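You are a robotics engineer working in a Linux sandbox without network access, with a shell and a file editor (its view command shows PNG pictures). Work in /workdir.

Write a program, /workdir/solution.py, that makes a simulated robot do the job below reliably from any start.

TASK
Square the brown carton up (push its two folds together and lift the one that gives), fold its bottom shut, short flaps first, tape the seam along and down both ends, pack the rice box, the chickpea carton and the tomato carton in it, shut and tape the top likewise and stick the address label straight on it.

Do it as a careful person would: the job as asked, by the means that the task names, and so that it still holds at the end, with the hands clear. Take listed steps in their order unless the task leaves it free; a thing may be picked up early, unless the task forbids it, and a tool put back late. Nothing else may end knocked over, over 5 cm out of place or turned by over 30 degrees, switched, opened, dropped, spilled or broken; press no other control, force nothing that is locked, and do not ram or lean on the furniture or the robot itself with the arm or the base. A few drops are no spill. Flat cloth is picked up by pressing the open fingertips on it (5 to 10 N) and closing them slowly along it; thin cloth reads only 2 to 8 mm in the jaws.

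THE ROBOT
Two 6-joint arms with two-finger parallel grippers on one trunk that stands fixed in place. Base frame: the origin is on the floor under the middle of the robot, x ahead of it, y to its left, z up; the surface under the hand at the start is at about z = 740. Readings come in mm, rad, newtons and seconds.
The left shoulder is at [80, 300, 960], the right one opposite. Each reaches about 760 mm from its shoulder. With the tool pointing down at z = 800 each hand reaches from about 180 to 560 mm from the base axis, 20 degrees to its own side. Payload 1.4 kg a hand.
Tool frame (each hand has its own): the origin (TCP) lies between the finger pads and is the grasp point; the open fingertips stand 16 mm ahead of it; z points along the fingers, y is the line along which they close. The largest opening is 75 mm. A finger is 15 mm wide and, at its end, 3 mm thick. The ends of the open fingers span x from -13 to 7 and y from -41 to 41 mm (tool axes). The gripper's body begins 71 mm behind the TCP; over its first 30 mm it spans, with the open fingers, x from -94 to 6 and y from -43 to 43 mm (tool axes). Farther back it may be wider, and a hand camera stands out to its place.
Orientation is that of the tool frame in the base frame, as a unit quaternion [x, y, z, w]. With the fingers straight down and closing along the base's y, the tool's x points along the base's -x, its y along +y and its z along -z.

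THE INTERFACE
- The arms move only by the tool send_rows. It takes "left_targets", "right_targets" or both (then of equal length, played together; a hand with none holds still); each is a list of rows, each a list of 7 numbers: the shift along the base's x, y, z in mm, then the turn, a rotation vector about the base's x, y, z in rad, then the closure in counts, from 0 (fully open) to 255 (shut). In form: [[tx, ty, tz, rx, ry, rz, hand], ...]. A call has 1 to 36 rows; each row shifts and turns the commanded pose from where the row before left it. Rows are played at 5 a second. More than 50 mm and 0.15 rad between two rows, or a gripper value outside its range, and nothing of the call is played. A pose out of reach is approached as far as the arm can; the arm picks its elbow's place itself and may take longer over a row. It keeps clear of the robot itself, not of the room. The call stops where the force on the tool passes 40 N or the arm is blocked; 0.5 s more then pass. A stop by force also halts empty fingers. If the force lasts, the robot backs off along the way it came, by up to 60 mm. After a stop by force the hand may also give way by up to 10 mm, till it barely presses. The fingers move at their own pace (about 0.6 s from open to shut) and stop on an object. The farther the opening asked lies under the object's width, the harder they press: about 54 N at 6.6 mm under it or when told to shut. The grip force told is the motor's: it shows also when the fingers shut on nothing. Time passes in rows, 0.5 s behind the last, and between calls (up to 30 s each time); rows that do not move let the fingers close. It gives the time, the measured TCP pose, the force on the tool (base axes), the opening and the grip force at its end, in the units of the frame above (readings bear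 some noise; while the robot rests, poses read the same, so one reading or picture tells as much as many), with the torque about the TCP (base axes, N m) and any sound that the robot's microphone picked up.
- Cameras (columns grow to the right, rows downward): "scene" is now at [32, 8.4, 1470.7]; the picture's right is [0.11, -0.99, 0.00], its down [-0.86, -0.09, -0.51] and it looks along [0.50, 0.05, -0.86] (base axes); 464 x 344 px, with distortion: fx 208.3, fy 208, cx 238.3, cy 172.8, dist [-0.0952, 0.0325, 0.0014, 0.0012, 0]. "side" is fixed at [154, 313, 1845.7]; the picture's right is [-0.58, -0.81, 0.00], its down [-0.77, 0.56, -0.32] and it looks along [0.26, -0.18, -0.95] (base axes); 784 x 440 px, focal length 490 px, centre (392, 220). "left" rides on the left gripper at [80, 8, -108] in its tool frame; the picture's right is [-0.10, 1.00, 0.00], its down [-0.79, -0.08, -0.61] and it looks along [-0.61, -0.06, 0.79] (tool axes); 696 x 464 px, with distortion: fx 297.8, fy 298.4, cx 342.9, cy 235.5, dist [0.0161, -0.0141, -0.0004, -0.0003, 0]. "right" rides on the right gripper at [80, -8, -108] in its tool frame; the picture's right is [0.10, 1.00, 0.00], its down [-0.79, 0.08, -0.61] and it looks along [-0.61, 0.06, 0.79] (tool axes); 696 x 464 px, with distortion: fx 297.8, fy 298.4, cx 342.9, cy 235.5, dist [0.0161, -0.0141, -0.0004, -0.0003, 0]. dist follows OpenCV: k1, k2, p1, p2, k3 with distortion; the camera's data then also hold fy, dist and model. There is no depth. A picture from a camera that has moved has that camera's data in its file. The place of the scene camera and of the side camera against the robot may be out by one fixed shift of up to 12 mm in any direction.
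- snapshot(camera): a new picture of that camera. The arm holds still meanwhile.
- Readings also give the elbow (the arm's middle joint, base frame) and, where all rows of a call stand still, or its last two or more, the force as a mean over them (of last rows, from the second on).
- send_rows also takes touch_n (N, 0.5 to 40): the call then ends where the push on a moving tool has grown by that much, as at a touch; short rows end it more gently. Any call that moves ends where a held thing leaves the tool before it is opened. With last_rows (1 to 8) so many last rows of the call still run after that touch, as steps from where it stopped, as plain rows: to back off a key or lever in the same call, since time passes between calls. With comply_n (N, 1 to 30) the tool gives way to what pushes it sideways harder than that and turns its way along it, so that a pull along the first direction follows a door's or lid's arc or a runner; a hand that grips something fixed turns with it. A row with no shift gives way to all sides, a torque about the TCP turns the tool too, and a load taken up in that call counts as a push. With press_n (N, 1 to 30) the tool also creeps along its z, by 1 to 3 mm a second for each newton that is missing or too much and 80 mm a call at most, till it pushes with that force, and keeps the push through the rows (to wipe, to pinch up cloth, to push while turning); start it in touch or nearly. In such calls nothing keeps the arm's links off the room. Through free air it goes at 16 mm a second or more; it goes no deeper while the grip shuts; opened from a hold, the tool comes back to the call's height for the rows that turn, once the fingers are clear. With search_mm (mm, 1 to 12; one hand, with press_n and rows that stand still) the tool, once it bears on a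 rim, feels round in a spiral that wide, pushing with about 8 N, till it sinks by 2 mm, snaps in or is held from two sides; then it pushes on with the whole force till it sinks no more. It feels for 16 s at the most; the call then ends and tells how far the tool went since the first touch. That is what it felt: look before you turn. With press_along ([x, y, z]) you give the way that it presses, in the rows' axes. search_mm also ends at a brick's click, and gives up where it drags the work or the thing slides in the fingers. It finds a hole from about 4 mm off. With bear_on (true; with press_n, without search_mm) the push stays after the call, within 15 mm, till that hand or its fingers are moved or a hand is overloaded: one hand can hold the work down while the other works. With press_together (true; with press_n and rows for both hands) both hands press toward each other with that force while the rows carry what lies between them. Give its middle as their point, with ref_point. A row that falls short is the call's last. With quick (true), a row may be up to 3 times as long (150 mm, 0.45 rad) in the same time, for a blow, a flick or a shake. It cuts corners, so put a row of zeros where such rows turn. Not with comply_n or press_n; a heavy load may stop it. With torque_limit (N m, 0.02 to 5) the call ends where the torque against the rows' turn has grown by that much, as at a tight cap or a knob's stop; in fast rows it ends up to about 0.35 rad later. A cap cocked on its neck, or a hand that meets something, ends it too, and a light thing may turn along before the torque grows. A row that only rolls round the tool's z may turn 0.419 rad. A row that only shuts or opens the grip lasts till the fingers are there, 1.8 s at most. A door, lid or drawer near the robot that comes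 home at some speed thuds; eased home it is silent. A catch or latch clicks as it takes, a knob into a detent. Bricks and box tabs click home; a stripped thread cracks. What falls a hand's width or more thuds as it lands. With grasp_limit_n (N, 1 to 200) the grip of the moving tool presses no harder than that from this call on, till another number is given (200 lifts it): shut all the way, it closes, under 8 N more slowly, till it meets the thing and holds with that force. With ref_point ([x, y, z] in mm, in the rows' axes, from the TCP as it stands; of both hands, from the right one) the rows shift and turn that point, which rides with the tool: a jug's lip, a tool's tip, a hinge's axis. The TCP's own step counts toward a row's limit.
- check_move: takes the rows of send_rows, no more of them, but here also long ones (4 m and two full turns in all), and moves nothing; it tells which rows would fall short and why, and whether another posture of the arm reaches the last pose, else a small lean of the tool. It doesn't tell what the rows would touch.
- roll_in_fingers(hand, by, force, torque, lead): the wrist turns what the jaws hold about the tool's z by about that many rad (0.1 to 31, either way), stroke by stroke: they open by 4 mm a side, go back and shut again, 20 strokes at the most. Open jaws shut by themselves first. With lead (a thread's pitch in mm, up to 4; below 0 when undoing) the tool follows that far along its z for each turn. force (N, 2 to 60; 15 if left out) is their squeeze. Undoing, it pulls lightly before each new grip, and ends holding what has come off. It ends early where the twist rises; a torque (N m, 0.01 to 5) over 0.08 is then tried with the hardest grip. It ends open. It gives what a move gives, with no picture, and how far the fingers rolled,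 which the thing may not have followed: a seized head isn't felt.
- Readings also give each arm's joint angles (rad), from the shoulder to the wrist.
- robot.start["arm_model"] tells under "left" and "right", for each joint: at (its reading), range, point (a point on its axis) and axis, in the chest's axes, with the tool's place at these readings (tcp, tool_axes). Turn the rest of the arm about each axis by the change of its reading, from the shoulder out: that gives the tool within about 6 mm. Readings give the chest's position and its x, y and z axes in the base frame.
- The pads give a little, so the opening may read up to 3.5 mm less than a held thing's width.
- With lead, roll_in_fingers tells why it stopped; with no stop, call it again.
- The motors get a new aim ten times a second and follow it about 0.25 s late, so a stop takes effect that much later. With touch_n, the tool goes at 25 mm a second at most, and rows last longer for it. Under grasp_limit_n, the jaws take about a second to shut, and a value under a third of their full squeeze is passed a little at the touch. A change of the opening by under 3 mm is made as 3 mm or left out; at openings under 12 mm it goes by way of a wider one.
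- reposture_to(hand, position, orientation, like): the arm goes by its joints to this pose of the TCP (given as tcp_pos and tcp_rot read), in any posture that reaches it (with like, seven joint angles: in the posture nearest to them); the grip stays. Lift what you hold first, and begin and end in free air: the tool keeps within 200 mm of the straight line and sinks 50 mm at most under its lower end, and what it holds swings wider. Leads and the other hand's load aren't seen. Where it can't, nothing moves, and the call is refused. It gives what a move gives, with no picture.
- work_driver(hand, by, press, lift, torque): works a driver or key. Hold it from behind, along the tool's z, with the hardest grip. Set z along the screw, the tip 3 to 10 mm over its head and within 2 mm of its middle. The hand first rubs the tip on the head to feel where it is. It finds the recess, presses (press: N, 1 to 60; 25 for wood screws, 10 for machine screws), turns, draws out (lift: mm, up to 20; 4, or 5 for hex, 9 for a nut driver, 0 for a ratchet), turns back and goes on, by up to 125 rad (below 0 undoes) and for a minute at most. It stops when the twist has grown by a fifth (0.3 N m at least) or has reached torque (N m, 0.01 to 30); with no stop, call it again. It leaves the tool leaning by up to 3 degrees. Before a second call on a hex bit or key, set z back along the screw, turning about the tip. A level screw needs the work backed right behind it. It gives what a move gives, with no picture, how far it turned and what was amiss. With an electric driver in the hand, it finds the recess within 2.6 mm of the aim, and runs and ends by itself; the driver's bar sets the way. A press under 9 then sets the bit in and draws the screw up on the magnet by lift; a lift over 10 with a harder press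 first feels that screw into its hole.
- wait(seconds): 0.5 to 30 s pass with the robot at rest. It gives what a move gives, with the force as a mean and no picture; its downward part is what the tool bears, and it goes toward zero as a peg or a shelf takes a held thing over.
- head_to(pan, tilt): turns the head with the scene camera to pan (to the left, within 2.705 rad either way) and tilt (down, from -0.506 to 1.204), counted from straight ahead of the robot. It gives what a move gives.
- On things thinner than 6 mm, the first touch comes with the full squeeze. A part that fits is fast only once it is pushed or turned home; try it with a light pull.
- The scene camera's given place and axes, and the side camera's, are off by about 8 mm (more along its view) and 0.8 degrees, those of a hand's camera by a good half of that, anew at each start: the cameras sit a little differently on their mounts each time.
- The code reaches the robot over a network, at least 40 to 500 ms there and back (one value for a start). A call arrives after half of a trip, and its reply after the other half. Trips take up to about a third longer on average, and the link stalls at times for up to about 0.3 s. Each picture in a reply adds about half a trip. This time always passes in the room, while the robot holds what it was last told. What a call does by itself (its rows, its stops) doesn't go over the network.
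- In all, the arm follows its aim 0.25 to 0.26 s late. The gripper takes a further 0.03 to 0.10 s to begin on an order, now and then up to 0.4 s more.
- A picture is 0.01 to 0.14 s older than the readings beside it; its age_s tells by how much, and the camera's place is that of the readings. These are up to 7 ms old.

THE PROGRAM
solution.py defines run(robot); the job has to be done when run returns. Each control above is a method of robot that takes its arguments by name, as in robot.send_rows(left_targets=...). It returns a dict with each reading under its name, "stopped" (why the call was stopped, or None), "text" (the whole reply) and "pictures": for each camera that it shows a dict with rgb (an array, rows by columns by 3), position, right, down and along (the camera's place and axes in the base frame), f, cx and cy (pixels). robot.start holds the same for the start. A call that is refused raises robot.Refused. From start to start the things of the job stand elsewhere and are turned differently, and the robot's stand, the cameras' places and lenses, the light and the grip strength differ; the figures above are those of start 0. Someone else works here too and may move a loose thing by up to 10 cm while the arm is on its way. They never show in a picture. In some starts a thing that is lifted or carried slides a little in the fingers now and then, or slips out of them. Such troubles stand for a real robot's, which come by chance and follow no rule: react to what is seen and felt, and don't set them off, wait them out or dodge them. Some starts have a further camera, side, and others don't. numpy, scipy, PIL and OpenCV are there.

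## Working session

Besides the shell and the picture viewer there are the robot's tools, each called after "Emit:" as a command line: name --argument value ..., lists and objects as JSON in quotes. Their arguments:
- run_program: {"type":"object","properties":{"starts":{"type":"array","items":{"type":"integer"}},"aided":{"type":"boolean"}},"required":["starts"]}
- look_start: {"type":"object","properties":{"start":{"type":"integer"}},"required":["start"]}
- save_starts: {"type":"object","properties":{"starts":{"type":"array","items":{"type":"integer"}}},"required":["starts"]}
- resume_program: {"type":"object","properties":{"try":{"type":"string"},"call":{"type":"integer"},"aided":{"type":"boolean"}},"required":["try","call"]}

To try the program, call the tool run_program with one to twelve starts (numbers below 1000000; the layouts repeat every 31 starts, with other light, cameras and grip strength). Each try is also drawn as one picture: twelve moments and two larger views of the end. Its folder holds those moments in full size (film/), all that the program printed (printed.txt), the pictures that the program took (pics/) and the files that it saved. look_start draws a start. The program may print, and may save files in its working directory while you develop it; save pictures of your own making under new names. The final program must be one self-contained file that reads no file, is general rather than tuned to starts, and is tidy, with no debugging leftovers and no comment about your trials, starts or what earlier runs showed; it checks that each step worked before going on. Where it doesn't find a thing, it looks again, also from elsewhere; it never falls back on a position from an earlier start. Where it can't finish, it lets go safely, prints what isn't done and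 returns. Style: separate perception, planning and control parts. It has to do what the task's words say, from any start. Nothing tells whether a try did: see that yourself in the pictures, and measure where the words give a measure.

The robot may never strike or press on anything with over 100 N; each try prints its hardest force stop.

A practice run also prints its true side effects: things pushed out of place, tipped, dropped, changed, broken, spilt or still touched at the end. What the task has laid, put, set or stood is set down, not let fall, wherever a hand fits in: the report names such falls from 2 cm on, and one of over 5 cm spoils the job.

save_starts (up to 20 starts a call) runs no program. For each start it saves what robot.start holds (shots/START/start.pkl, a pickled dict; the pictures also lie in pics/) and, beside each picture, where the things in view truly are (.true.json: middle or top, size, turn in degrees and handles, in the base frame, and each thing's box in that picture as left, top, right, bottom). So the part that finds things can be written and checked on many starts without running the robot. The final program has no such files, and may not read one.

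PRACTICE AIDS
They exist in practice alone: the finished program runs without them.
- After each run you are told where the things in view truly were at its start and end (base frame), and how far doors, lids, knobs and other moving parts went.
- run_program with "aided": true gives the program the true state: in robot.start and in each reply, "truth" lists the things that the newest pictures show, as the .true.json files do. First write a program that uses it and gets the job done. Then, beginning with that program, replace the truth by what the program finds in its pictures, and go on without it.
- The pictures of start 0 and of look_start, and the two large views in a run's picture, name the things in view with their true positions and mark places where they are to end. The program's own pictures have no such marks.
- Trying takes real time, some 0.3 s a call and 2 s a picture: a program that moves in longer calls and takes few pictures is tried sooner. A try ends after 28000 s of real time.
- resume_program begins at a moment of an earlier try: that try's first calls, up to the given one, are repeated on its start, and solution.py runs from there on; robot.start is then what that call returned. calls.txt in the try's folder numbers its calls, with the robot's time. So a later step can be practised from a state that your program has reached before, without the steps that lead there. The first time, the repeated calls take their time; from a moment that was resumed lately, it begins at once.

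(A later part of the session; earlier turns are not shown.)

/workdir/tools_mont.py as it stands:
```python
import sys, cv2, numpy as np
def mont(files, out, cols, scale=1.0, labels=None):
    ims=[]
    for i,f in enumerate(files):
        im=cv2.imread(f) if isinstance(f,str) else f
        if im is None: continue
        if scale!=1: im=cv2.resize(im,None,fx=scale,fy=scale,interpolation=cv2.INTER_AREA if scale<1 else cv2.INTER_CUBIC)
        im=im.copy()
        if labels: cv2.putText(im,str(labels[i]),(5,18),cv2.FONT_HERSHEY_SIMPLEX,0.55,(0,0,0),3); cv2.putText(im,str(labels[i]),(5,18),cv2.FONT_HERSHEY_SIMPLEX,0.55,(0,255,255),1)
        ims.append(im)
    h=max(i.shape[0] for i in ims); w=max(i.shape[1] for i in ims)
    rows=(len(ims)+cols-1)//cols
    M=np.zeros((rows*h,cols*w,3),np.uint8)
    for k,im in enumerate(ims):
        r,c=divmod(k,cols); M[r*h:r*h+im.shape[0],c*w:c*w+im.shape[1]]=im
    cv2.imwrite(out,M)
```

View /workdir/v/a.png

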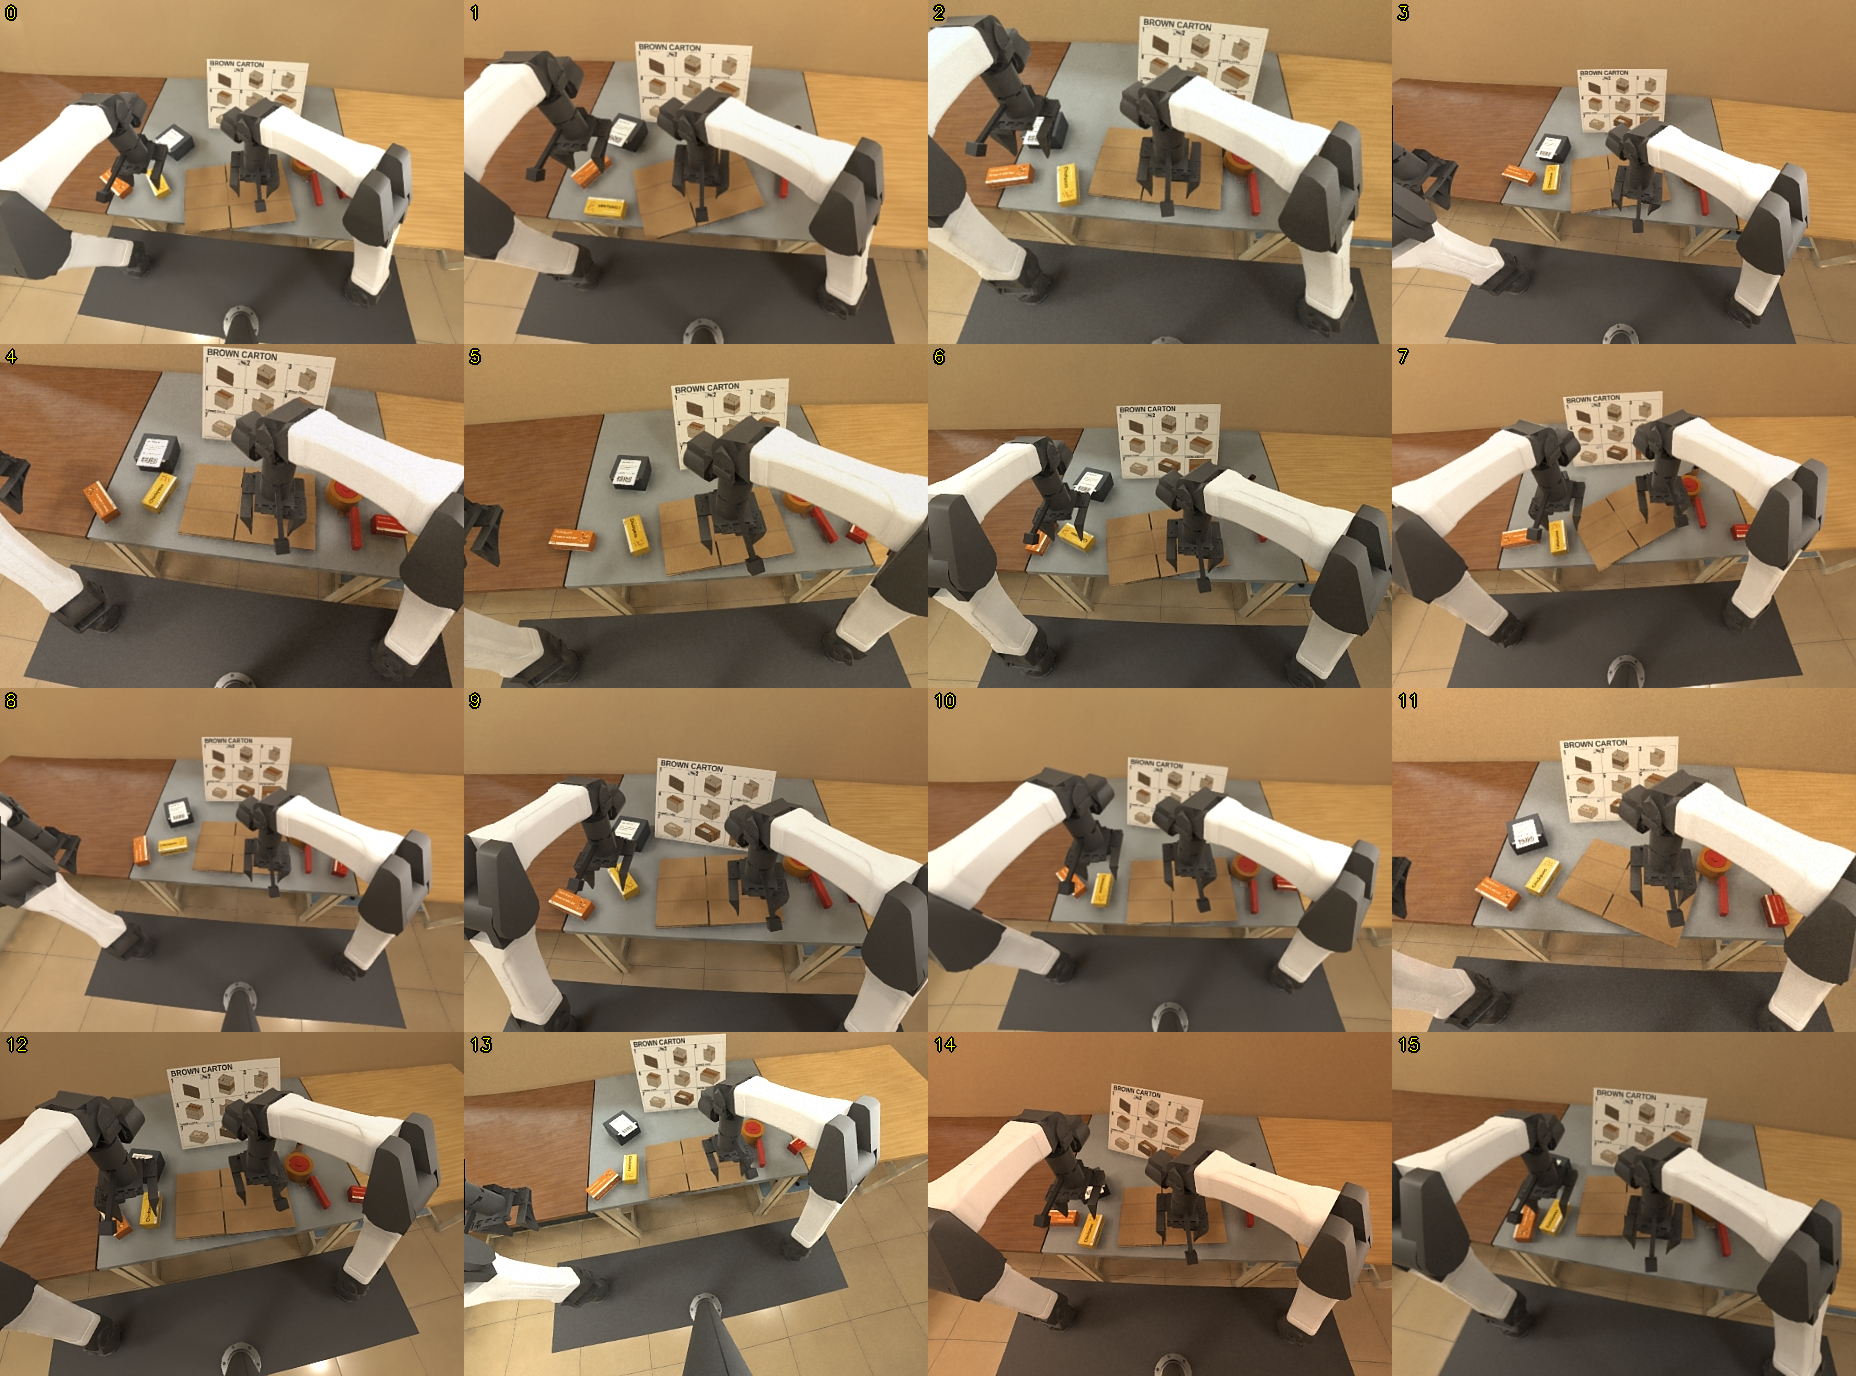

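```bash
cd /workdir; cat > solution.py <<'E'
import numpy as np, cv2, time
from scipy.spatial.transform import Rotation as Rot
def frame(z,y):
    z=np.array(z,float); z/=np.linalg.norm(z); y=np.array(y,float); y-=z*(y@z); y/=np.linalg.norm(y)
    return np.column_stack([np.cross(y,z),y,z])
class A:
    def __init__(s,r):
        s.r=r; s.last=r.start
        s.p={h:np.array(r.start[h+'_tcp_pos']) for h in('left','right')}
        s.R={h:Rot.from_quat(r.start[h+'_tcp_rot']).as_matrix() for h in('left','right')}
        s.g={'left':0,'right':0}
    def go(s,h,p,R,g=None,**k):
        if g is not None: s.g[h]=g
        d=np.array(p)-s.p[h]; w=Rot.from_matrix(R@s.R[h].T).as_rotvec()
        n=int(max(np.linalg.norm(d)/35,np.linalg.norm(w)/0.12))+1
        rows=[list(d/n)+list(w/n)+[s.g[h]]]*n
        t=time.time()
        o=s.r.send_rows(**{h+'_targets':rows},**k); s.last=o
        print('---',h,np.round(p),time.time()-t,list(o.get('pictures',{}))); print(o['text'])
        s.p[h]=np.array(p,float); s.R[h]=R
        return o
    def snap(s,c,name):
        t=time.time()
        o=s.r.snapshot(camera=c); print('snap',time.time()-t, list(o.keys())); print(o['text'])
        for t in o.get('truth',[]): print(t)
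def camR(along,right=(0,1,0)):
    # tool orientation so that camera looks along
    Cc=frame([-0.61,0,0.79],[0,1,0]); W=frame(along,right)
    return W@Cc.T
def run(robot):
    a=A(robot)
    print(dir(robot))
    def look(h,target,along,dist,right=(0,1,0)):
        R=camR(along,right); al=np.array(along,float); al/=np.linalg.norm(al)
        c=np.array(target)-al*dist
        p=c-R@np.array([80,0,-108])
        a.go(h,p,R); a.snap(h,'x')
    look('right',[700,0,830],[0.9,0,-0.45],260)
    a.snap('scene','')
    look('right',[510,-219,770],[0.15,0,-1],280)
    look('right',[560,-219,770],[0.15,0,-1],220)
    look('left',[540,368,815],[0.8,0,-0.6],200)
    look('left',[540,368,815],[0.2,0,-1],220)
    a.snap('scene','')
E
```

```text
(no output)
```

Emit:
run_program --starts '[0]' --aided true

```text
start 0: the program ran to its end; ended at 9 s after 12 calls; force stops 0; side effects: none; picture: runs/003_start0/film.png
truly, at the start (base frame, mm): brown carton middle [349.0, 141.0, 742.0], turned -77.0 degrees; rice box middle [352.0, 550.0, 760.0], turned -122.0 degrees; brown carton inside top [306.0, 131.0, 828.0], turned -77.0 degrees; chickpea carton middle [375.0, 377.0, 761.0], turned -141.0 degrees; tomato carton middle [418.0, -387.0, 759.0], turned 99.0 degrees; address label middle [545.0, 368.0, 815.0], turned -123.0 degrees; brown carton back bottom flap middle [295.0, -46.0, 752.0], turned to 0.0 degrees (shut 90.0, open 0.0); brown carton back wall middle [386.0, -25.0, 752.0], turned to 178.0 degrees (shut 90.0, open 0.0); brown carton front bottom flap middle [258.0, 120.0, 742.0], turned to 0.0 degrees (shut 90.0, open 0.0); brown carton left bottom flap middle [254.0, 155.0, 749.0], turned to 0.0 degrees (shut 90.0, open 0.0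); brown carton left wall middle [342.0, 175.0, 749.0], turned to 2.0 degrees (shut 90.0, open 0.0); brown carton back top flap middle [478.0, -5.0, 752.0], turned to 0.0 degrees (shut 90.0, open 0.0); brown carton left top flap middle [429.0, 194.0, 749.0], turned to 0.0 degrees (shut 90.0, open 0.0); brown carton front top flap middle [441.0, 161.0, 742.0], turned to 0.0 degrees (shut 90.0, open 0.0); red tape gun middle [491.0, -219.0, 769.0], turned 7.0 degrees; label feeder middle [566.0, 353.0, 777.0], turned -123.0 degrees
truly, at the end (base frame, mm): rice box middle [352.0, 550.0, 760.0], turned -122.0 degrees; brown carton inside top [306.0, 131.0, 828.0], turned -77.0 degrees; chickpea carton middle [375.0, 377.0, 761.0], turned -141.0 degrees; tomato carton middle [418.0, -387.0, 759.0], turned 99.0 degrees; address label middle [545.0, 368.0, 815.0], turned -123.0 degrees; label feeder middle [566.0, 353.0, 777.0], turned -123.0 degrees; brown carton back top flap middle [478.0, -5.0, 752.0], turned to 0.0 degrees (shut 90.0, open 0.0); brown carton back wall middle [386.0, -25.0, 752.0], turned to 178.0 degrees (shut 90.0, open 0.0); red tape gun middle [491.0, -219.0, 769.0], turned 7.0 degrees; brown carton left top flap middle [429.0, 194.0, 749.0], turned to 0.0 degrees (shut 90.0, open 0.0); brown carton back bottom flap middle [295.0, -46.0, 752.0], turned to 0.0 degrees (shut 90.0, open 0.0); brown carton front top flap middle [441.0, 161.0, 742.0], turned to 0.0 degrees (shut 90.0, open 0.0); brown carton left wall middle [342.0, 175.0, 749.0], turned to 2.0 degrees (shut 90.0, open 0.0); leaflet middle [796.0, 22.0, 873.0], turned -88.0 degrees; brown carton front bottom flap middle [258.0, 120.0, 742.0], turned to 0.0 degrees (shut 90.0, open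 0.0); brown carton left bottom flap middle [254.0, 155.0, 749.0], turned to 0.0 degrees (shut 90.0, open 0.0)
truly, parts that move: brown carton back bottom flap turns from 90 (shut) to 0 (open) degrees: 0 at the start, 0 to 0 on the way, 0 at the end; brown carton back wall turns from 90 (shut) to 0 (open) degrees: 178 at the start, 178 to 178 on the way, 178 at the end; brown carton front bottom flap turns from 90 (shut) to 0 (open) degrees: 0 at the start, 0 to 0 on the way, 0 at the end; brown carton left bottom flap turns from 90 (shut) to 0 (open) degrees: 0 at the start, 0 to 0 on the way, 0 at the end; brown carton left wall turns from 90 (shut) to 0 (open) degrees: 2 at the start, 2 to 2 on the way, 2 at the end; brown carton back top flap turns from 90 (shut) to 0 (open) degrees: 0 at the start, 0 to 0 on the way, 0 at the end; brown carton left top flap turns from 90 (shut) to 0 (open) degrees: 0 at the start, 0 to 0 on the way, 0 at the end; brown carton front top flap turns from 90 (shut) to 0 (open) degrees: 0 at the start, 0 to 0 on the way, 0 at the end
t_top_z': [740.0, 782.0]}
{'name': 'tomato carton', 'centre': [418.0, -387.0, 759.0], 'size': [95.0, 54.0, 38.0], 'yaw': 99.0, 'tilt': 0, 'foot_top_z': [740.0, 778.0]}
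{'name': 'address label', 'centre': [545.0, 368.0, 815.0], 'size': [76.0, 114.0, 0.0], 'yaw': -123.0, 'tilt': 0, 'foot_top_z': [814.0, 816.0]}
{'name': 'label feeder', 'centre': [566.0, 353.0, 777.0], 'size': [120.0, 118.0, 75.0], 'yaw': -123.0, 'tilt': 0, 'foot_top_z': [740.0, 815.0]}
{'name': 'brown carton back top flap', 'centre': [478.0, -5.0, 752.0], 'handles': [[512.0, 3.0, 752.0]], 'moves': 'turns', 'axis': [-0.22, 0.98, 0.0], 'pivot': [436.0, -14.0, 752.0], 'now': 0.0, 'shut_open': [90.0, 0.0]}
{'name': 'brown carton back wall', 'centre': [386.0, -25.0, 752.0], 'moves': 'turns', 'axis': [-0.98, -0.22, 0.0], 'pivot': [413.0, -142.0, 750.0], 'now': 178.0, 'shut_open': [90.0, 0.0]}
{'name': 'red tape gun', 'centre': [491.0, -219.0, 769.0], 'size': [307.0, 125.0, 58.0], 'yaw': 7.0, 'tilt': 0, 'foot_top_z': [740.0, 798.0], 'handles': [[400.0, -247.0, 769.0]]}
{'name': 'brown carton left top flap', 'centre': [429.0, 194.0, 749.0], 'handles': [[463.0, 202.0, 749.0]], 'moves': 'turns', 'axis': [-0.22, 0.98, -0.03], 'pivot': [387.0, 185.0, 749.0], 'now': 0.0, 'shut_open': [90.0, 0.0]}
{'name': 'brown carton back bottom flap', 'centre': [295.0, -46.0, 752.0], 'handles': [[269.0, -91.0, 752.0]], 'moves': 'turns', 'axis': [0.22, -0.98, 0.0], 'pivot': [337.0, -36.0, 752.0], 'now': 0.0, 'shut_open': [90.0, 0.0]}
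{'name': 'brown carton front top flap', 'centre': [441.0, 161.0, 742.0], 'handles': [[475.0, 169.0, 742.0]], 'moves': 'turns', 'axis': [0.22, -0.98, 0.0], 'pivot': [399.0, 152.0, 742.0], 'now': 0.0, 'shut_open': [90.0, 0.0]}
{'name': 'brown carton left wall', 'centre': [342.0, 175.0, 749.0], 'moves': 'turns', 'axis': [-0.98, -0.22, 0.0], 'pivot': [360.0, 92.0, 750.0], 'now': 2.0, 'shut_open': [90.0, 0.0]}
{'name': 'leaflet', 'centre': [796.0, 22.0, 873.0], 'size': [420.0, 193.0, 265.0], 'yaw': -88.0, 'tilt': 0, 'foot_top_z': [740.0, 1005.0]}
{'name': 'brown carton front bottom flap', 'centre': [258.0, 120.0, 742.0], 'handles': [[215.0, 150.0, 742.0]], 'moves': 'turns', 'axis': [-0.22, 0.98, 0.0], 'pivot': [300.0, 129.0, 742.0], 'now': 0.0, 'shut_open': [90.0, 0.0]}
{'name': 'brown carton left bottom flap', 'centre': [254.0, 155.0, 749.0], 'handles': [[226.0, 121.0, 750.0]], 'moves': 'turns', 'axis': [0.22, -0.98, 0.03], 'pivot': [296.0, 165.0, 749.0], 'now': 0.0, 'shut_open': [90.0, 0.0]}
```

```bash
cd /workdir/runs/003_start0; ls -R . | head -60; cat calls.txt; grep -v "^{'name" printed.txt | head -120
```

```text
.:
calls.txt
film
film.png
pics
printed.txt
solution.py

./film:
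00_0s.png
01_0s.png
02_2s.png
03_2s.png
04_2s.png
05_8s.png
06_8s.png
07_8s.png
08_8s.png
09_8s.png
10_9s.png
11_9s.png

./pics:
000_left.json
000_left.png
000_right.json
000_right.png
000_scene.json
000_scene.png
000_side.json
000_side.png
002_right.json
002_right.png
003_scene.json
003_scene.png
005_right.json
005_right.png
007_right.json
007_right.png
009_left.json
009_left.png
012_left.json
012_left.png
013_scene.json
013_scene.png
1 2.2 s send_rows
2 2.3 s snapshot
3 2.4 s snapshot
4 3.4 s send_rows
5 3.5 s snapshot
6 4.3 s send_rows
7 4.4 s snapshot
8 6.6 s send_rows
9 6.7 s snapshot
10 8.3 s send_rows
11 8.4 s snapshot
12 8.5 s snapshot
['Refused', '__class__', '__delattr__', '__dict__', '__dir__', '__doc__', '__eq__', '__firstlineno__', '__format__', '__ge__', '__getattr__', '__getattribute__', '__getstate__', '__gt__', '__hash__', '__init__', '__init_subclass__', '__le__', '__lt__', '__module__', '__ne__', '__new__', '__reduce__', '__reduce_ex__', '__repr__', '__setattr__', '__sizeof__', '__static_attributes__', '__str__', '__subclasshook__', '__weakref__', '_answer', '_n', 'start']
--- right [586.   0. 884.] 1.4448258876800537 []
clock: 2.2
left_tcp_pos: [257.3, 299.9, 984.8]
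left_tcp_rot: [0.001, 1.0, 0.002, -0.002]
left_ft_force: [-0.2, -0.1, 0.1]
left_ft_torque: [-0.01, 0.01, 0.01]
left_opening: 74.9
left_gripper_force: 0.0
left_joint angles: [0.003, -0.115, 0.0, 1.915, 1.344, 1.574, 0.002]
left_elbow: [50.0, 299.8, 1222.0]
right_tcp_pos: [494.8, 1.2, 903.3]
right_tcp_rot: [0.004, 0.988, 0.003, 0.157]
right_ft_force: [0.2, 0.2, -0.8]
right_ft_torque: [0.02, -0.03, 0.04]
right_opening: 74.9
right_gripper_force: 0.0
right_joint angles: [0.614, 1.169, 0.0, 0.305, 1.403, 1.747, 0.599]
right_elbow: [275.2, -148.0, 1063.0]
right hand out of reach, approached as far as the arm can: row 8 (row 8: the arm can't take that pose from this posture; short by 29.0 mm and 0.035 rad)
right joints allow a turn about the tool's z of: [0.0, 0.0]
chest position: [0.1, -0.1, 960.0]
chest axes: [[1.0, 0.0, 0.0], [0.0, 1.0, 0.0], [0.0, 0.0, 1.0]]
head pan, tilt: [0.106, 1.04]
snap 1.1616950035095215 ['stopped', 'text', 'taken', 'truth', 'pictures']
taken
snap 0.5957379341125488 ['stopped', 'text', 'taken', 'truth', 'pictures']
taken
--- right [ 486. -219.  914.] 0.7542178630828857 []
clock: 3.4
left_tcp_pos: [257.3, 299.8, 984.8]
left_tcp_rot: [0.001, 1.0, 0.002, -0.002]
left_ft_force: [0.6, -0.7, 0.5]
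left_ft_torque: [-0.02, -0.01, 0.02]
left_opening: 74.9
left_gripper_force: 0.1
left_joint angles: [0.003, -0.115, 0.0, 1.915, 1.344, 1.574, 0.002]
left_elbow: [50.0, 299.8, 1222.0]
right_tcp_pos: [477.0, -44.6, 910.9]
right_tcp_rot: [0.002, 0.997, 0.006, 0.071]
right_ft_force: [1.4, 1.3, -0.2]
right_ft_torque: [0.0, -0.05, -0.01]
right_opening: 74.9
right_gripper_force: 0.0
right_joint angles: [0.525, 1.096, 0.0, 0.417, 1.501, 1.632, 0.525]
right_elbow: [280.0, -172.2, 1081.1]
right hand out of reach, approached as far as the arm can: row 2 (row 2: joint 4 at its end (1 is at the shoulder); short by 9.0 mm and 0.052 rad)
right joints allow a turn about the tool's z of: [1.571, 0.0]
chest position: [0.1, -0.1, 960.0]
chest axes: [[1.0, 0.0, 0.0], [0.0, 1.0, 0.0], [0.0, 0.0, 1.0]]
head pan, tilt: [0.106, 1.04]
snap 0.8997719287872314 ['stopped', 'text', 'taken', 'truth', 'pictures']
taken
--- right [ 545. -219.  854.] 0.6025848388671875 []
clock: 4.3
left_tcp_pos: [257.2, 299.9, 984.8]
left_tcp_rot: [0.001, 1.0, 0.002, -0.002]
left_ft_force: [-0.2, 0.4, 0.0]
left_ft_torque: [-0.01, 0.02, 0.0]
left_opening: 74.9
left_gripper_force: 0.1
left_joint angles: [0.003, -0.115, 0.0, 1.915, 1.344, 1.574, 0.002]
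left_elbow: [50.0, 299.8, 1222.0]
right_tcp_pos: [487.3, -42.2, 902.8]
right_tcp_rot: [0.002, 0.997, 0.011, 0.081]
right_ft_force: [0.9, 1.1, -0.3]
right_ft_torque: [0.02, -0.07, -0.02]
right_opening: 74.9
right_gripper_force: 0.2
right_joint angles: [0.52, 1.145, 0.0, 0.351, 1.494, 1.632, 0.52]
right_elbow: [285.9, -171.0, 1068.9]
right hand out of reach, approached as far as the arm can: row 1 (row 1: joint 4 at its end (1 is at the shoulder); short by 19.0 mm and 0.0 rad)
right joints allow a turn about the tool's z of: [1.571, 0.0]
chest position: [0.1, -0.1, 960.0]
chest axes: [[1.0, 0.0, 0.0], [0.0, 1.0, 0.0], [0.0, 0.0, 1.0]]
head pan, tilt: [0.106, 1.04]
snap 0.9532370567321777 ['stopped', 'text', 'taken', 'truth', 'pictures']
taken
--- left [486. 368. 852.] 1.4345571994781494 []
clock: 6.6
left_tcp_pos: [484.6, 368.5, 854.8]
left_tcp_rot: [-0.003, 0.991, 0.0, 0.133]
left_ft_force: [-2.4, 0.2, -0.6]
left_ft_torque: [0.01, 0.02, 0.04]
left_opening: 74.9
left_gripper_force: 0.0
left_joint angles: [-0.161, 0.604, 0.0, 1.527, 0.747, 1.529, -0.15]
left_elbow: [227.9, 326.9, 1177.0]
right_tcp_pos: [486.9, -42.3, 904.7]
right_tcp_rot: [0.002, 0.997, 0.011, 0.081]
right_ft_force: [-0.9, -0.9, -0.8]
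right_ft_torque: [0.02, -0.12, 0.01]
right_opening: 74.9
right_gripper_force: 0.1
right_joint angles: [0.52, 1.14, 0.0, 0.354, 1.494, 1.634, 0.52]
right_elbow: [284.8, -170.9, 1070.1]
left joints allow a turn about the tool's z of: [1.92, -2.269]
chest position: [0.1, -0.1, 960.0]
chest axes: [[1.0, 0.0, 0.0], [0.0, 1.0, 0.0], [0.0, 0.0, 1.0]]
head pan, tilt: [0.106, 1.04]
snap 1.1628849506378174 ['stopped', 'text', 'taken', 'truth', 'pictures']
taken
--- left [521. 368. 898.] 1.0960724353790283 []
clock: 8.3
left_tcp_pos: [501.1, 367.8, 875.3]
left_tcp_rot: [0.003, 0.999, -0.003, -0.034]
left_ft_force: [3.3, 1.1, -0.6]
left_ft_torque: [-0.02, 0.03, -0.03]
left_opening: 74.9
left_gripper_force: 0.1
left_joint angles: [-0.136, 1.107, 0.0, 0.569, 1.534, 1.574, -0.143]
left_elbow: [313.9, 335.0, 1077.9]
left hand out of reach, approached as far as the arm can: row 4 (row 4: joint 4 at its end (1 is at the shoulder); short by 6.0 mm and 0.07 rad)
right_tcp_pos: [486.9, -42.3, 904.7]
right_tcp_rot: [0.002, 0.997, 0.011, 0.082]
right_ft_force: [-1.3, -0.9, -0.5]
right_ft_torque: [0.05, -0.09, -0.01]
right_opening: 74.9
right_gripper_force: 0.0
right_joint angles: [0.52, 1.14, 0.0, 0.354, 1.494, 1.632, 0.52]
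```

View /workdir/runs/003_start0/film.png

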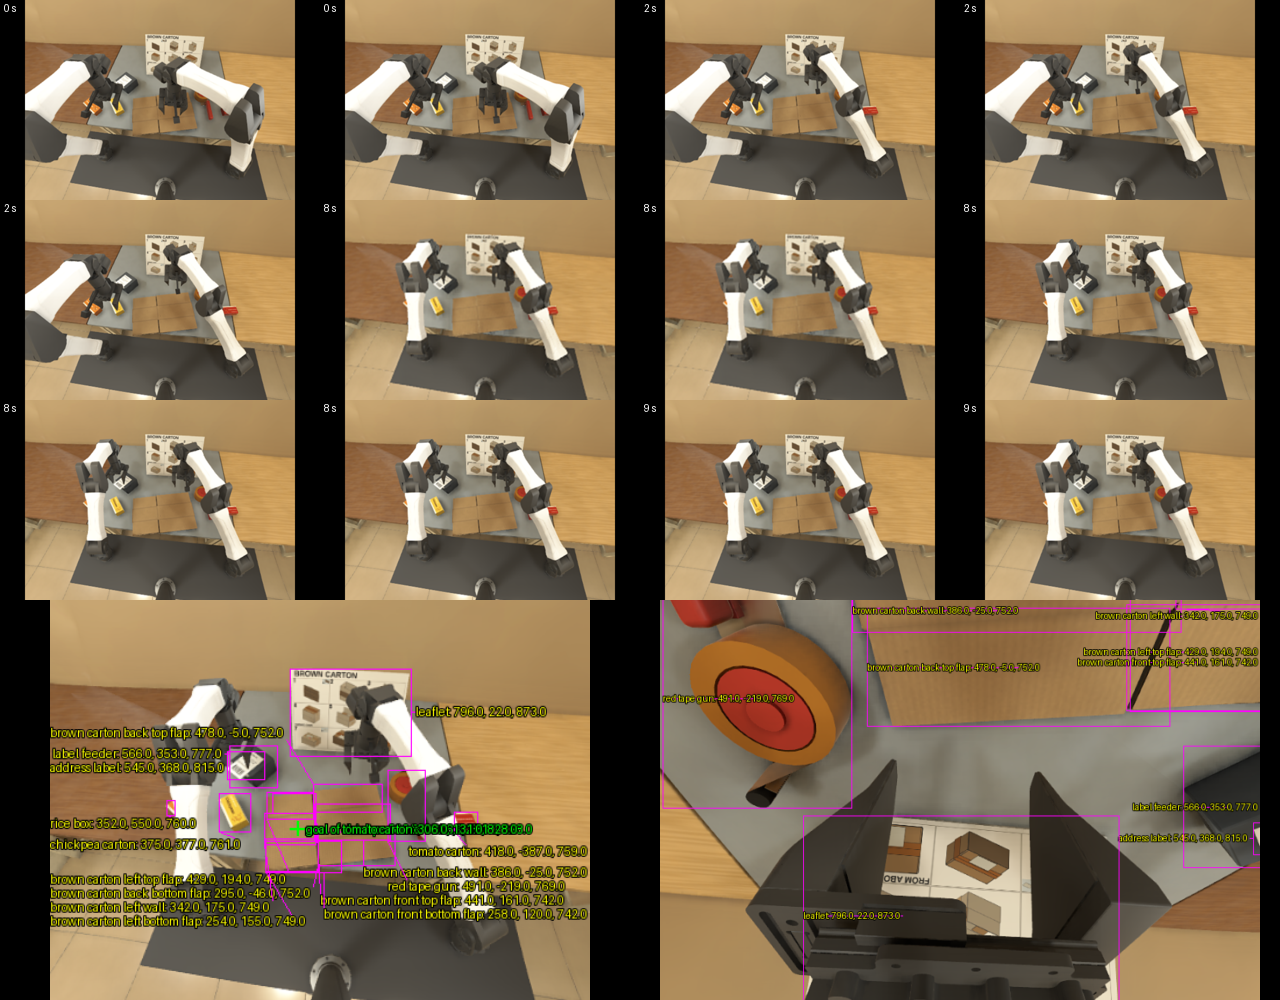

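```bash
cd /workdir; python3 -c "
from tools_mont import *
d='runs/003_start0/pics/'
mont([cv2.imread(d+f)[::-1,::-1] for f in ['002_right.png','005_right.png','009_left.png','012_left.png']],'v/a.png',2,1.3)
"
```

```text
(no output)
```

View /workdir/v/a.png

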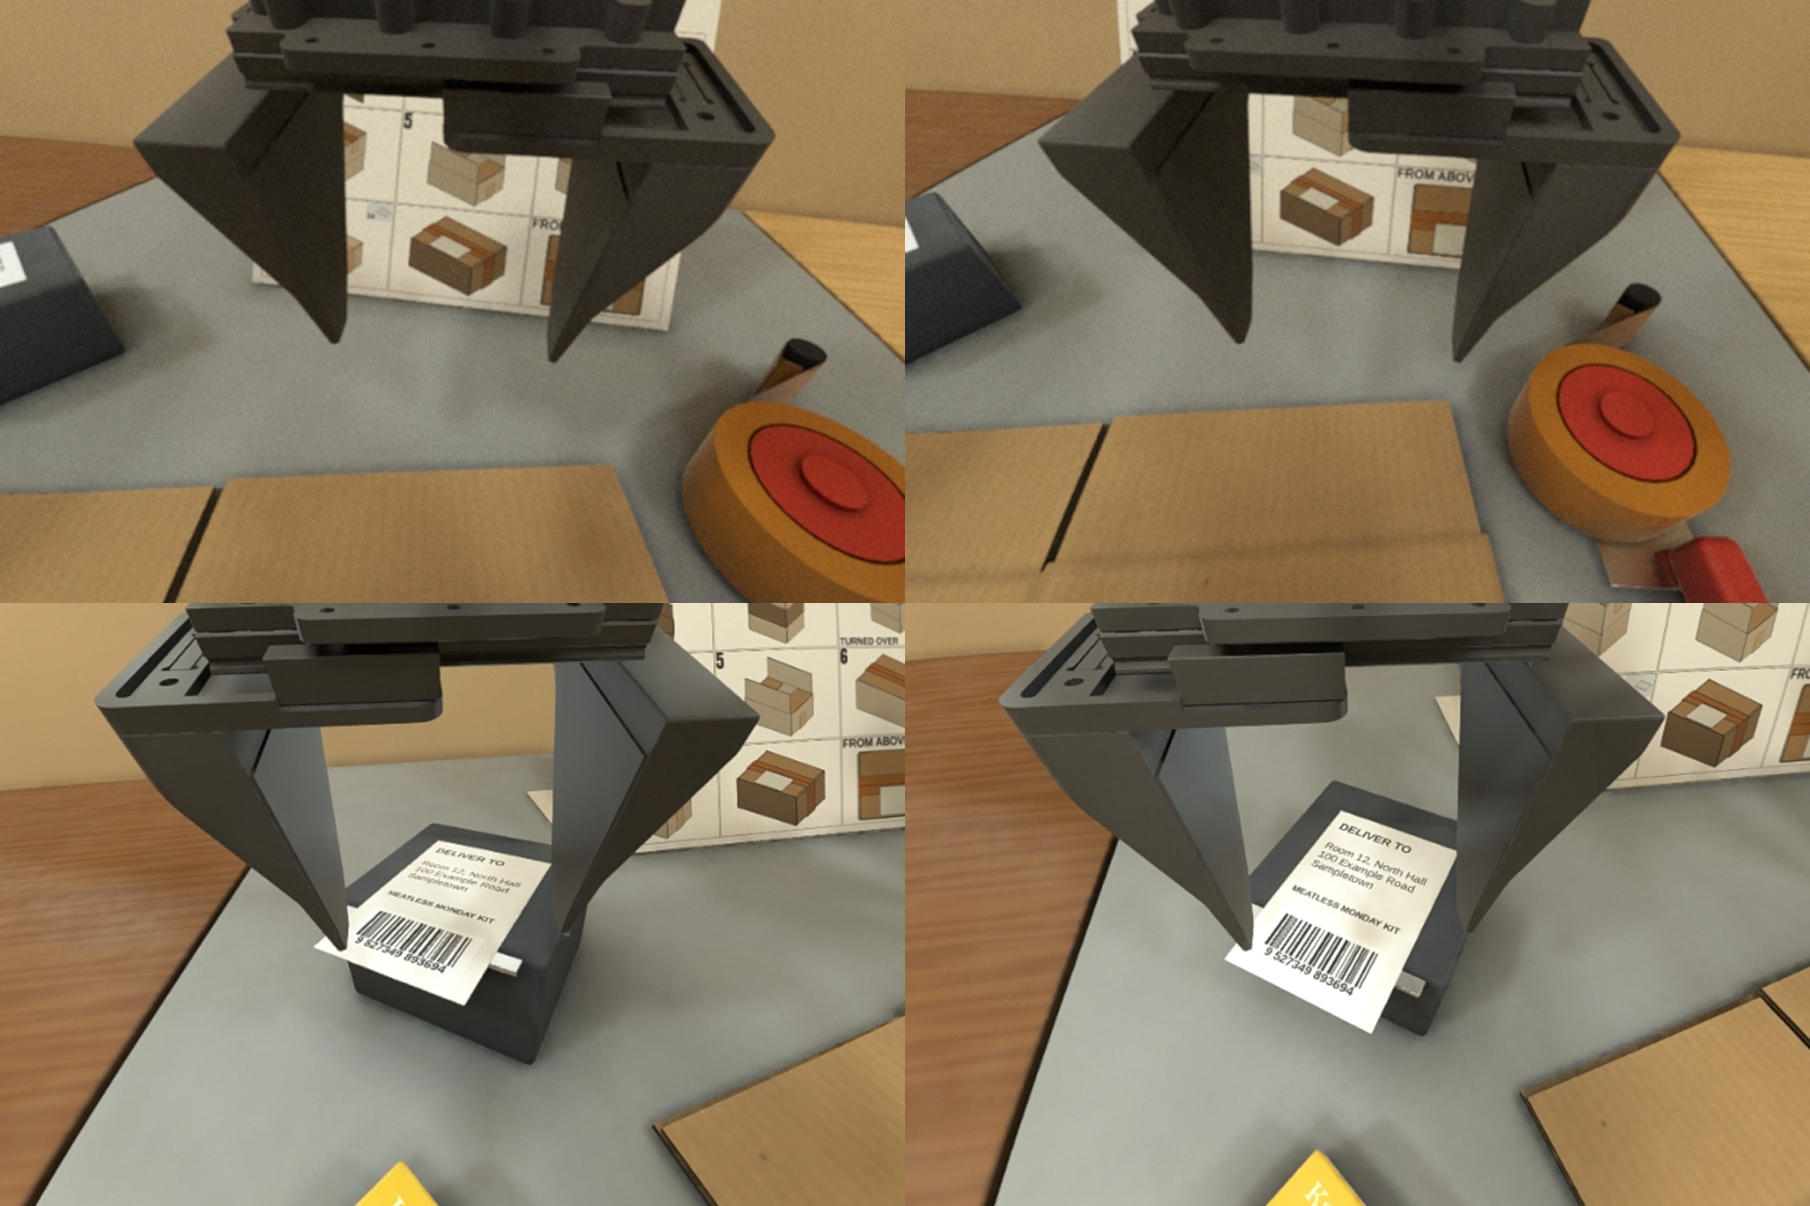

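```bash
cd /workdir; cat > kin.py <<'E'
import numpy as np, pickle
from scipy.spatial.transform import Rotation as Rot
def rotm(axis,a):
    x,y,z=axis; c,s=np.cos(a),np.sin(a); C=1-c
    return np.array([[c+x*x*C,x*y*C-z*s,x*z*C+y*s],[y*x*C+z*s,c+y*y*C,y*z*C-x*s],[z*x*C-y*s,z*y*C+x*s,c+z*z*C]])
class Kin:
    def __init__(s,start,h):
        m=start['arm_model'][h]; idx=[0,1,3,4,5,6]
        s.at=np.array(m['at'])[idx]; s.rng=np.array(m['range'])[idx]
        s.pt=np.array(m['point'])[idx]+np.array(start['chest position']); s.ax=np.array(m['axis'])[idx]
        s.ax/=np.linalg.norm(s.ax,axis=1)[:,None]
        s.tcp=np.array(m['tcp'])+np.array(start['chest position']); s.R0=Rot.from_matrix(np.array(m['tool_axes']).T).as_matrix()
    def fk(s,q,full=False):
        R=np.eye(3); t=np.zeros(3); P=[];A=[]
        for i in range(6):
            P.append(R@s.pt[i]+t); A.append(R@s.ax[i])
            Ri=rotm(s.ax[i],q[i]-s.at[i]); t=t+R@(s.pt[i]-Ri@s.pt[i]); R=R@Ri
        p=R@s.tcp+t; Rt=R@s.R0
        return (p,Rt,np.array(P),np.array(A)) if full else (p,Rt)
if __name__=='__main__':
    st=pickle.load(open('shots/0/start.pkl','rb'))
    np.set_printoptions(precision=3,suppress=True)
    for h in('left','right'):
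        k=Kin(st,h)
        for q in ([0,0,np.pi/2,0,np.pi/2,0],[0,0,0,0,np.pi/2,0]):
            p,R,P,A=k.fk(np.array(q),True); print(h,q,p);print(R);print(np.hstack([P,A]))
    k=Kin(st,'right'); print(k.fk([0.614, 1.169, 0.305, 1.403, 1.747, 0.599]))
    k=Kin(st,'left'); print(k.fk([-0.161, 0.604, 1.527, 0.747, 1.529, -0.15]))
E
python3 kin.py
```

```text
left [0, 0, 1.5707963267948966, 0, 1.5707963267948966, 0] [ 565.41   299.855 1240.086]
[[ 0. -0.  1.]
 [-0.  1.  0.]
 [-1. -0.  0.]]
[[  60.1    299.9    919.1      0.       0.      -1.   ]
 [  80.1    299.859  960.       0.       1.       0.   ]
 [  80.104  299.869 1224.044    0.       1.       0.   ]
 [ 325.086  299.918 1284.018    0.       1.       0.   ]
 [ 399.076  299.933 1323.524   -0.       0.       1.   ]
 [ 434.386  299.872 1284.022   -1.      -0.      -0.   ]]
left [0, 0, 0, 0, 1.5707963267948966, 0] [  64.062  299.87  1709.351]
[[ 1.  0. -0.]
 [-0.  1.  0.]
 [ 0. -0.  1.]]
[[  60.1    299.9    919.1      0.       0.      -1.   ]
 [  80.1    299.859  960.       0.       1.       0.   ]
 [  80.104  299.869 1224.044    0.       1.       0.   ]
 [  20.13   299.927 1469.027    0.       1.      -0.   ]
 [ -19.376  299.946 1543.017   -1.       0.      -0.   ]
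 [  20.126  299.884 1578.327    0.      -0.      -1.   ]]
right [0, 0, 1.5707963267948966, 0, 1.5707963267948966, 0] [ 565.394 -300.043 1240.   ]
[[ 0. -0.  1.]
 [ 0.  1.  0.]
 [-1.  0.  0.]]
[[  60.1   -300.1    919.1      0.       0.       1.   ]
 [  80.112 -300.011  960.      -0.       1.       0.   ]
 [  80.071 -300.082 1224.044   -0.       1.       0.   ]
 [ 325.068 -300.124 1284.      -0.       1.      -0.   ]
 [ 399.041 -300.072 1323.55     0.       0.      -1.   ]
 [ 434.37  -300.096 1284.034    1.       0.       0.   ]]
right [0, 0, 0, 0, 1.5707963267948966, 0] [  64.115 -300.091 1709.367]
[[ 1. -0. -0.]
 [ 0.  1. -0.]
 [ 0.  0.  1.]]
[[  60.1   -300.1    919.1      0.       0.       1.   ]
 [  80.112 -300.011  960.      -0.       1.       0.   ]
 [  80.071 -300.082 1224.044   -0.       1.       0.   ]
 [  20.115 -300.153 1469.041   -0.       1.       0.   ]
 [ -19.435 -300.112 1543.014    1.       0.       0.   ]
 [  20.081 -300.136 1578.342   -0.      -0.       1.   ]]
(array([495.439,   1.068, 903.478]), array([[-0.95 ,  0.007,  0.312],
       [ 0.009,  1.   ,  0.005],
       [-0.311,  0.008, -0.95 ]]))
(array([484.682, 368.419, 854.494]), array([[-0.965, -0.005,  0.264],
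       [-0.005,  1.   ,  0.001],
       [-0.264, -0.001, -0.965]]))
```

```bash
mkdir -p /workdir/src; cd /workdir; cat > src/00_base.py <<'E'
import numpy as np
import cv2
from scipy.spatial.transform import Rotation as Rot

HANDS = ("left", "right")
SIDE = {"left": 1.0, "right": -1.0}
EX, EY, EZ = np.eye(3)
TABLE = 740.0


def vec(*a):
    return np.array(a, float)


def unit(v):
    v = np.asarray(v, float)
    return v / np.linalg.norm(v)


def turn(axis, deg):
    """Rotation matrix about an axis."""
    return Rot.from_rotvec(unit(axis) * np.radians(deg)).as_matrix()


def frame(z, y):
    """Tool orientation with the fingers along z, closing as nearly as can be along y."""
    z = unit(z)
    y = unit(np.asarray(y, float) - z * np.dot(y, z))
    return np.column_stack([np.cross(y, z), y, z])


def frame_zx(z, x):
    """Tool orientation with the fingers along z and the camera's side towards x."""
    return frame(z, np.cross(z, x))


def rotvec(R):
    return Rot.from_matrix(R).as_rotvec()


def wrap(deg, period=360.0):
    return (deg + period / 2) % period - period / 2


class ArmModel:
    """Closed-form kinematics of one arm, elbow up."""
    RANGE = np.array([[-2.583, 2.583], [-1.536, 2.059], [0.035, 3.054],
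                      [-1.536, 1.536], [0.035, 3.107], [-2.059, 2.059]])
    UPPER, FORE, BEND = 264.0, float(np.hypot(245.0, 60.0)), float(np.arctan2(60.0, 245.0))

    def __init__(self, hand):
        self.base = vec(60.0, 300.0 * SIDE[hand], 960.0)

    def solve(self, p, R):
        """Joint angles, least distance to a joint's end (rad; below 0: out of reach), link points."""
        x, z = R[:, 0], R[:, 2]
        wrist = p - 166.3 * z - 44.0 * x
        d = wrist - self.base
        q1 = np.arctan2(d[1], d[0])
        r, t = vec(np.cos(q1), np.sin(q1), 0), vec(-np.sin(q1), np.cos(q1), 0)
        pitch = np.arctan2(z @ r, z[2]) % (2 * np.pi)
        a = np.sin(pitch) * r + np.cos(pitch) * EZ
        q5 = np.pi / 2 + np.arcsin(np.clip(z @ t, -1, 1))
        x0 = np.cross(t, a)
        q6 = np.arctan2(np.cross(x0, x) @ z, x0 @ x)
        j4 = wrist - 74.0 * a
        shoulder = self.base + 20.0 * r
        e = j4 - shoulder
        dist = np.linalg.norm(e)
        c = (dist ** 2 - self.UPPER ** 2 - self.FORE ** 2) / (2 * self.UPPER * self.FORE)
        bend = np.arccos(np.clip(c, -1, 1))
        q2 = np.arctan2(e @ r, e[2]) - np.arctan2(self.FORE * np.sin(bend), self.UPPER + self.FORE * np.cos(bend))
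        q3 = bend + self.BEND
        q = vec(q1, q2, q3, pitch - q2 - q3, q5, q6)
        margin = min(np.min(q - self.RANGE[:, 0]), np.min(self.RANGE[:, 1] - q),
                     (self.UPPER + self.FORE - 3 - dist) / 100.0)
        elbow = shoulder + self.UPPER * (np.sin(q2) * r + np.cos(q2) * EZ)
        return q, margin, (shoulder, elbow, j4, wrist)

    def margin(self, p, R):
        return self.solve(p, R)[1]
E
cat > t1.py <<'E'
exec(open('src/00_base.py').read())
from kin import Kin
import pickle
st=pickle.load(open('shots/0/start.pkl','rb'))
np.set_printoptions(precision=3,suppress=True)
for h in HANDS:
    k=Kin(st,h); m=ArmModel(h)
    for q in ([0.614, 1.169, 0.305, 1.403, 1.747, 0.599],[0.2,0.3,1.8,-0.5,0.7,-1.4],[-0.5,0.9,1.8,1.0,2.5,1.4]):
        p,R=k.fk(np.array(q)); print(h,q,m.solve(p,R)[:2])
m=ArmModel('right')
for tilt in (0,15,30,45,60,90):
  print('tilt',tilt)
  for z in (760,850,920,1000,1080):
    ok=[r for r in range(0,900,10) if m.margin(vec(60+r,-300,z),frame([np.sin(np.radians(tilt)),0,-np.cos(np.radians(tilt))],EY))>0.03]
    print('  z',z,(min(ok),max(ok)) if ok else None,end='')
  print()
E
python3 t1.py
```

```text
left [0.614, 1.169, 0.305, 1.403, 1.747, 0.599] (array([-0.614,  1.185,  0.273,  1.419,  1.747, -0.599]), np.float64(-0.029293056483531928))
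left [0.2, 0.3, 1.8, -0.5, 0.7, -1.4] (array([-0.2,  0.3,  1.8, -0.5,  0.7,  1.4]), np.float64(0.6590092946763537))
left [-0.5, 0.9, 1.8, 1.0, 2.5, 1.4] (array([ 0.5,  0.9,  1.8,  1. ,  2.5, -1.4]), np.float64(0.5356082770149231))
right [0.614, 1.169, 0.305, 1.403, 1.747, 0.599] (array([0.614, 1.173, 0.297, 1.407, 1.395, 0.599]), np.float64(-0.027945188941403104))
right [0.2, 0.3, 1.8, -0.5, 0.7, -1.4] (array([ 0.2  ,  0.3  ,  1.8  , -0.5  ,  2.442, -1.4  ]), np.float64(0.6589671138550472))
right [-0.5, 0.9, 1.8, 1.0, 2.5, 1.4] (array([-0.5  ,  0.9  ,  1.799,  1.   ,  0.641,  1.4  ]), np.float64(0.5358502959662126))
tilt 0
  z 760 (60, 480)  z 850 (0, 460)  z 920 (20, 430)  z 1000 (110, 340)  z 1080 None
tilt 15
  z 760 (130, 540)  z 850 (10, 530)  z 920 (30, 500)  z 1000 (80, 460)  z 1080 (210, 320)
tilt 30
  z 760 (190, 610)  z 850 (70, 590)  z 920 (50, 570)  z 1000 (60, 530)  z 1080 (110, 470)
tilt 45
  z 760 (260, 660)  z 850 (140, 660)  z 920 (110, 640)  z 1000 (90, 600)  z 1080 (90, 550)
tilt 60
  z 760 (320, 710)  z 850 (290, 710)  z 920 (180, 700)  z 1000 (130, 670)  z 1080 (130, 630)
tilt 90
  z 760 (590, 740)  z 850 (540, 760)  z 920 (440, 770)  z 1000 (300, 760)  z 1080 (210, 740)
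```

```bash
cd /workdir; cat > exp_head.py <<'E'
class A:
    def __init__(s,r):
        s.r=r; s.last=r.start
        s.p={h:np.array(r.start[h+'_tcp_pos']) for h in HANDS}
        s.R={h:Rot.from_quat(r.start[h+'_tcp_rot']).as_matrix() for h in HANDS}
        s.g={'left':0,'right':0}; s.m={h:ArmModel(h) for h in HANDS}; s.n=0
    def rep(s,o,hs,tag=''):
        s.n+=1; s.last=o
        for h in hs:
            Rm=Rot.from_quat(o[h+'_tcp_rot']).as_matrix()
            print(s.n,tag,h[0],'cmd',np.round(s.p[h]),'err',np.round(np.array(o[h+'_tcp_pos'])-s.p[h],1),np.round(np.degrees(rotvec(Rm@s.R[h].T)),1),'F',o[h+'_ft_force'],'op',o[h+'_opening'],o['stopped'] or '',[l for l in o['text'].split('\n') if 'reach' in l or 'sound' in l or 'heard' in l] or '')
    def go(s,h,p,R=None,g=None,step=35,hold=0,**k):
        if g is not None: s.g[h]=g
        if R is None: R=s.R[h]
        p=np.array(p,float)
        if s.m[h].margin(p,R)<0: print('UNREACH',h,p,s.m[h].solve(p,R)[0])
        d=p-s.p[h]; w=rotvec(R@s.R[h].T)
        n=int(max(np.linalg.norm(d)/step,np.linalg.norm(w)/0.12))+1
        rows=[list(d/n)+list(w/n)+[s.g[h]]]*n+[[0]*6+[s.g[h]]]*hold
        o=s.r.send_rows(**{h+'_targets':rows},**k)
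        s.p[h]=p; s.R[h]=R; s.rep(o,[h])
        return o
    def snap(s,c):
        s.n+=1
        return s.r.snapshot(camera=c)
def camR(along,right=(0,1,0)):
    return frame(along,right)@frame([-0.61,0,0.79],[0,1,0]).T
E
cat > e.py <<'E'
def run(robot):
    a=A(robot)
    def look(h,target,along,dist,right=(0,1,0),g=None):
        R=camR(along,right); c=np.array(target)-unit(along)*dist
        a.go(h,c-R@vec(80,0,-108),R,g); a.snap(h)
    a.go('left',[300,400,950])
    look('right',[790,22,1040],[0.9,0.1,-0.05],400,g=255)
    look('right',[790,-40,1060],[0.9,0.1,0.05],300)
    look('right',[790,100,1060],[0.9,0.2,0.05],300)
    a.go('right',[400,-150,950],frame(-EZ,EY),g=0)
    look('right',[590,-219,770],[0.45,0,-1],260)
    look('right',[620,-205,770],[0.45,0,-1],200)
    look('right',[500,-225,770],[0.45,0,-1],200)
    look('right',[590,-190,790],[0.5,0.7,-0.7],220,right=[-0.7,0.5,0])
    look('right',[590,-230,790],[0.8,-0.35,-0.7],220,right=[0.35,0.8,0])
    a.go('right',[400,-150,950],frame(-EZ,EY),g=0)
    a.go('right',[380,-20,860],frame(-EZ,EY),g=0)
    look('left',[400,-20,1000],[0.1,-1,-0.1],300,right=[1,0,0])
    a.go('right',[380,-20,860],frame(-EZ,EX),g=0); a.snap('left'); a.snap('scene')
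    a.go('right',[380,-20,860],frame(-EZ,EY),g=255); a.snap('left')
    a.go('left',[400,300,950],frame(-EZ,EY))
    a.go('right',[400,-300,950],frame(-EZ,EY))
    look('left',[330,200,780],[0.2,-0.7,-0.6],220,right=[1,0,0])
    a.go('left',[400,300,950],frame(-EZ,EY),g=255)
    a.go('right',[330,-330,790]); 
    for i in range(3): a.go('right',[330,-330,790],hold=2)
    a.go('right',[330,-330,765],step=10)
    for z in (758,754,750,746,742,738): a.go('right',[330,-330,z],hold=2)
    for i in range(3): a.go('right',[330,-330,738],hold=2)
    a.go('right',[330,-330,790],hold=2)
    o=a.go('right',[330,-330,730],touch_n=4); print(o['text'])
    for i in range(2): a.go('right',[330,-330,730],hold=2)
    a.go('right',[330,-330,790],hold=2)
E
cat src/00_base.py exp_head.py e.py > solution.py
```

```text
(no output)
```

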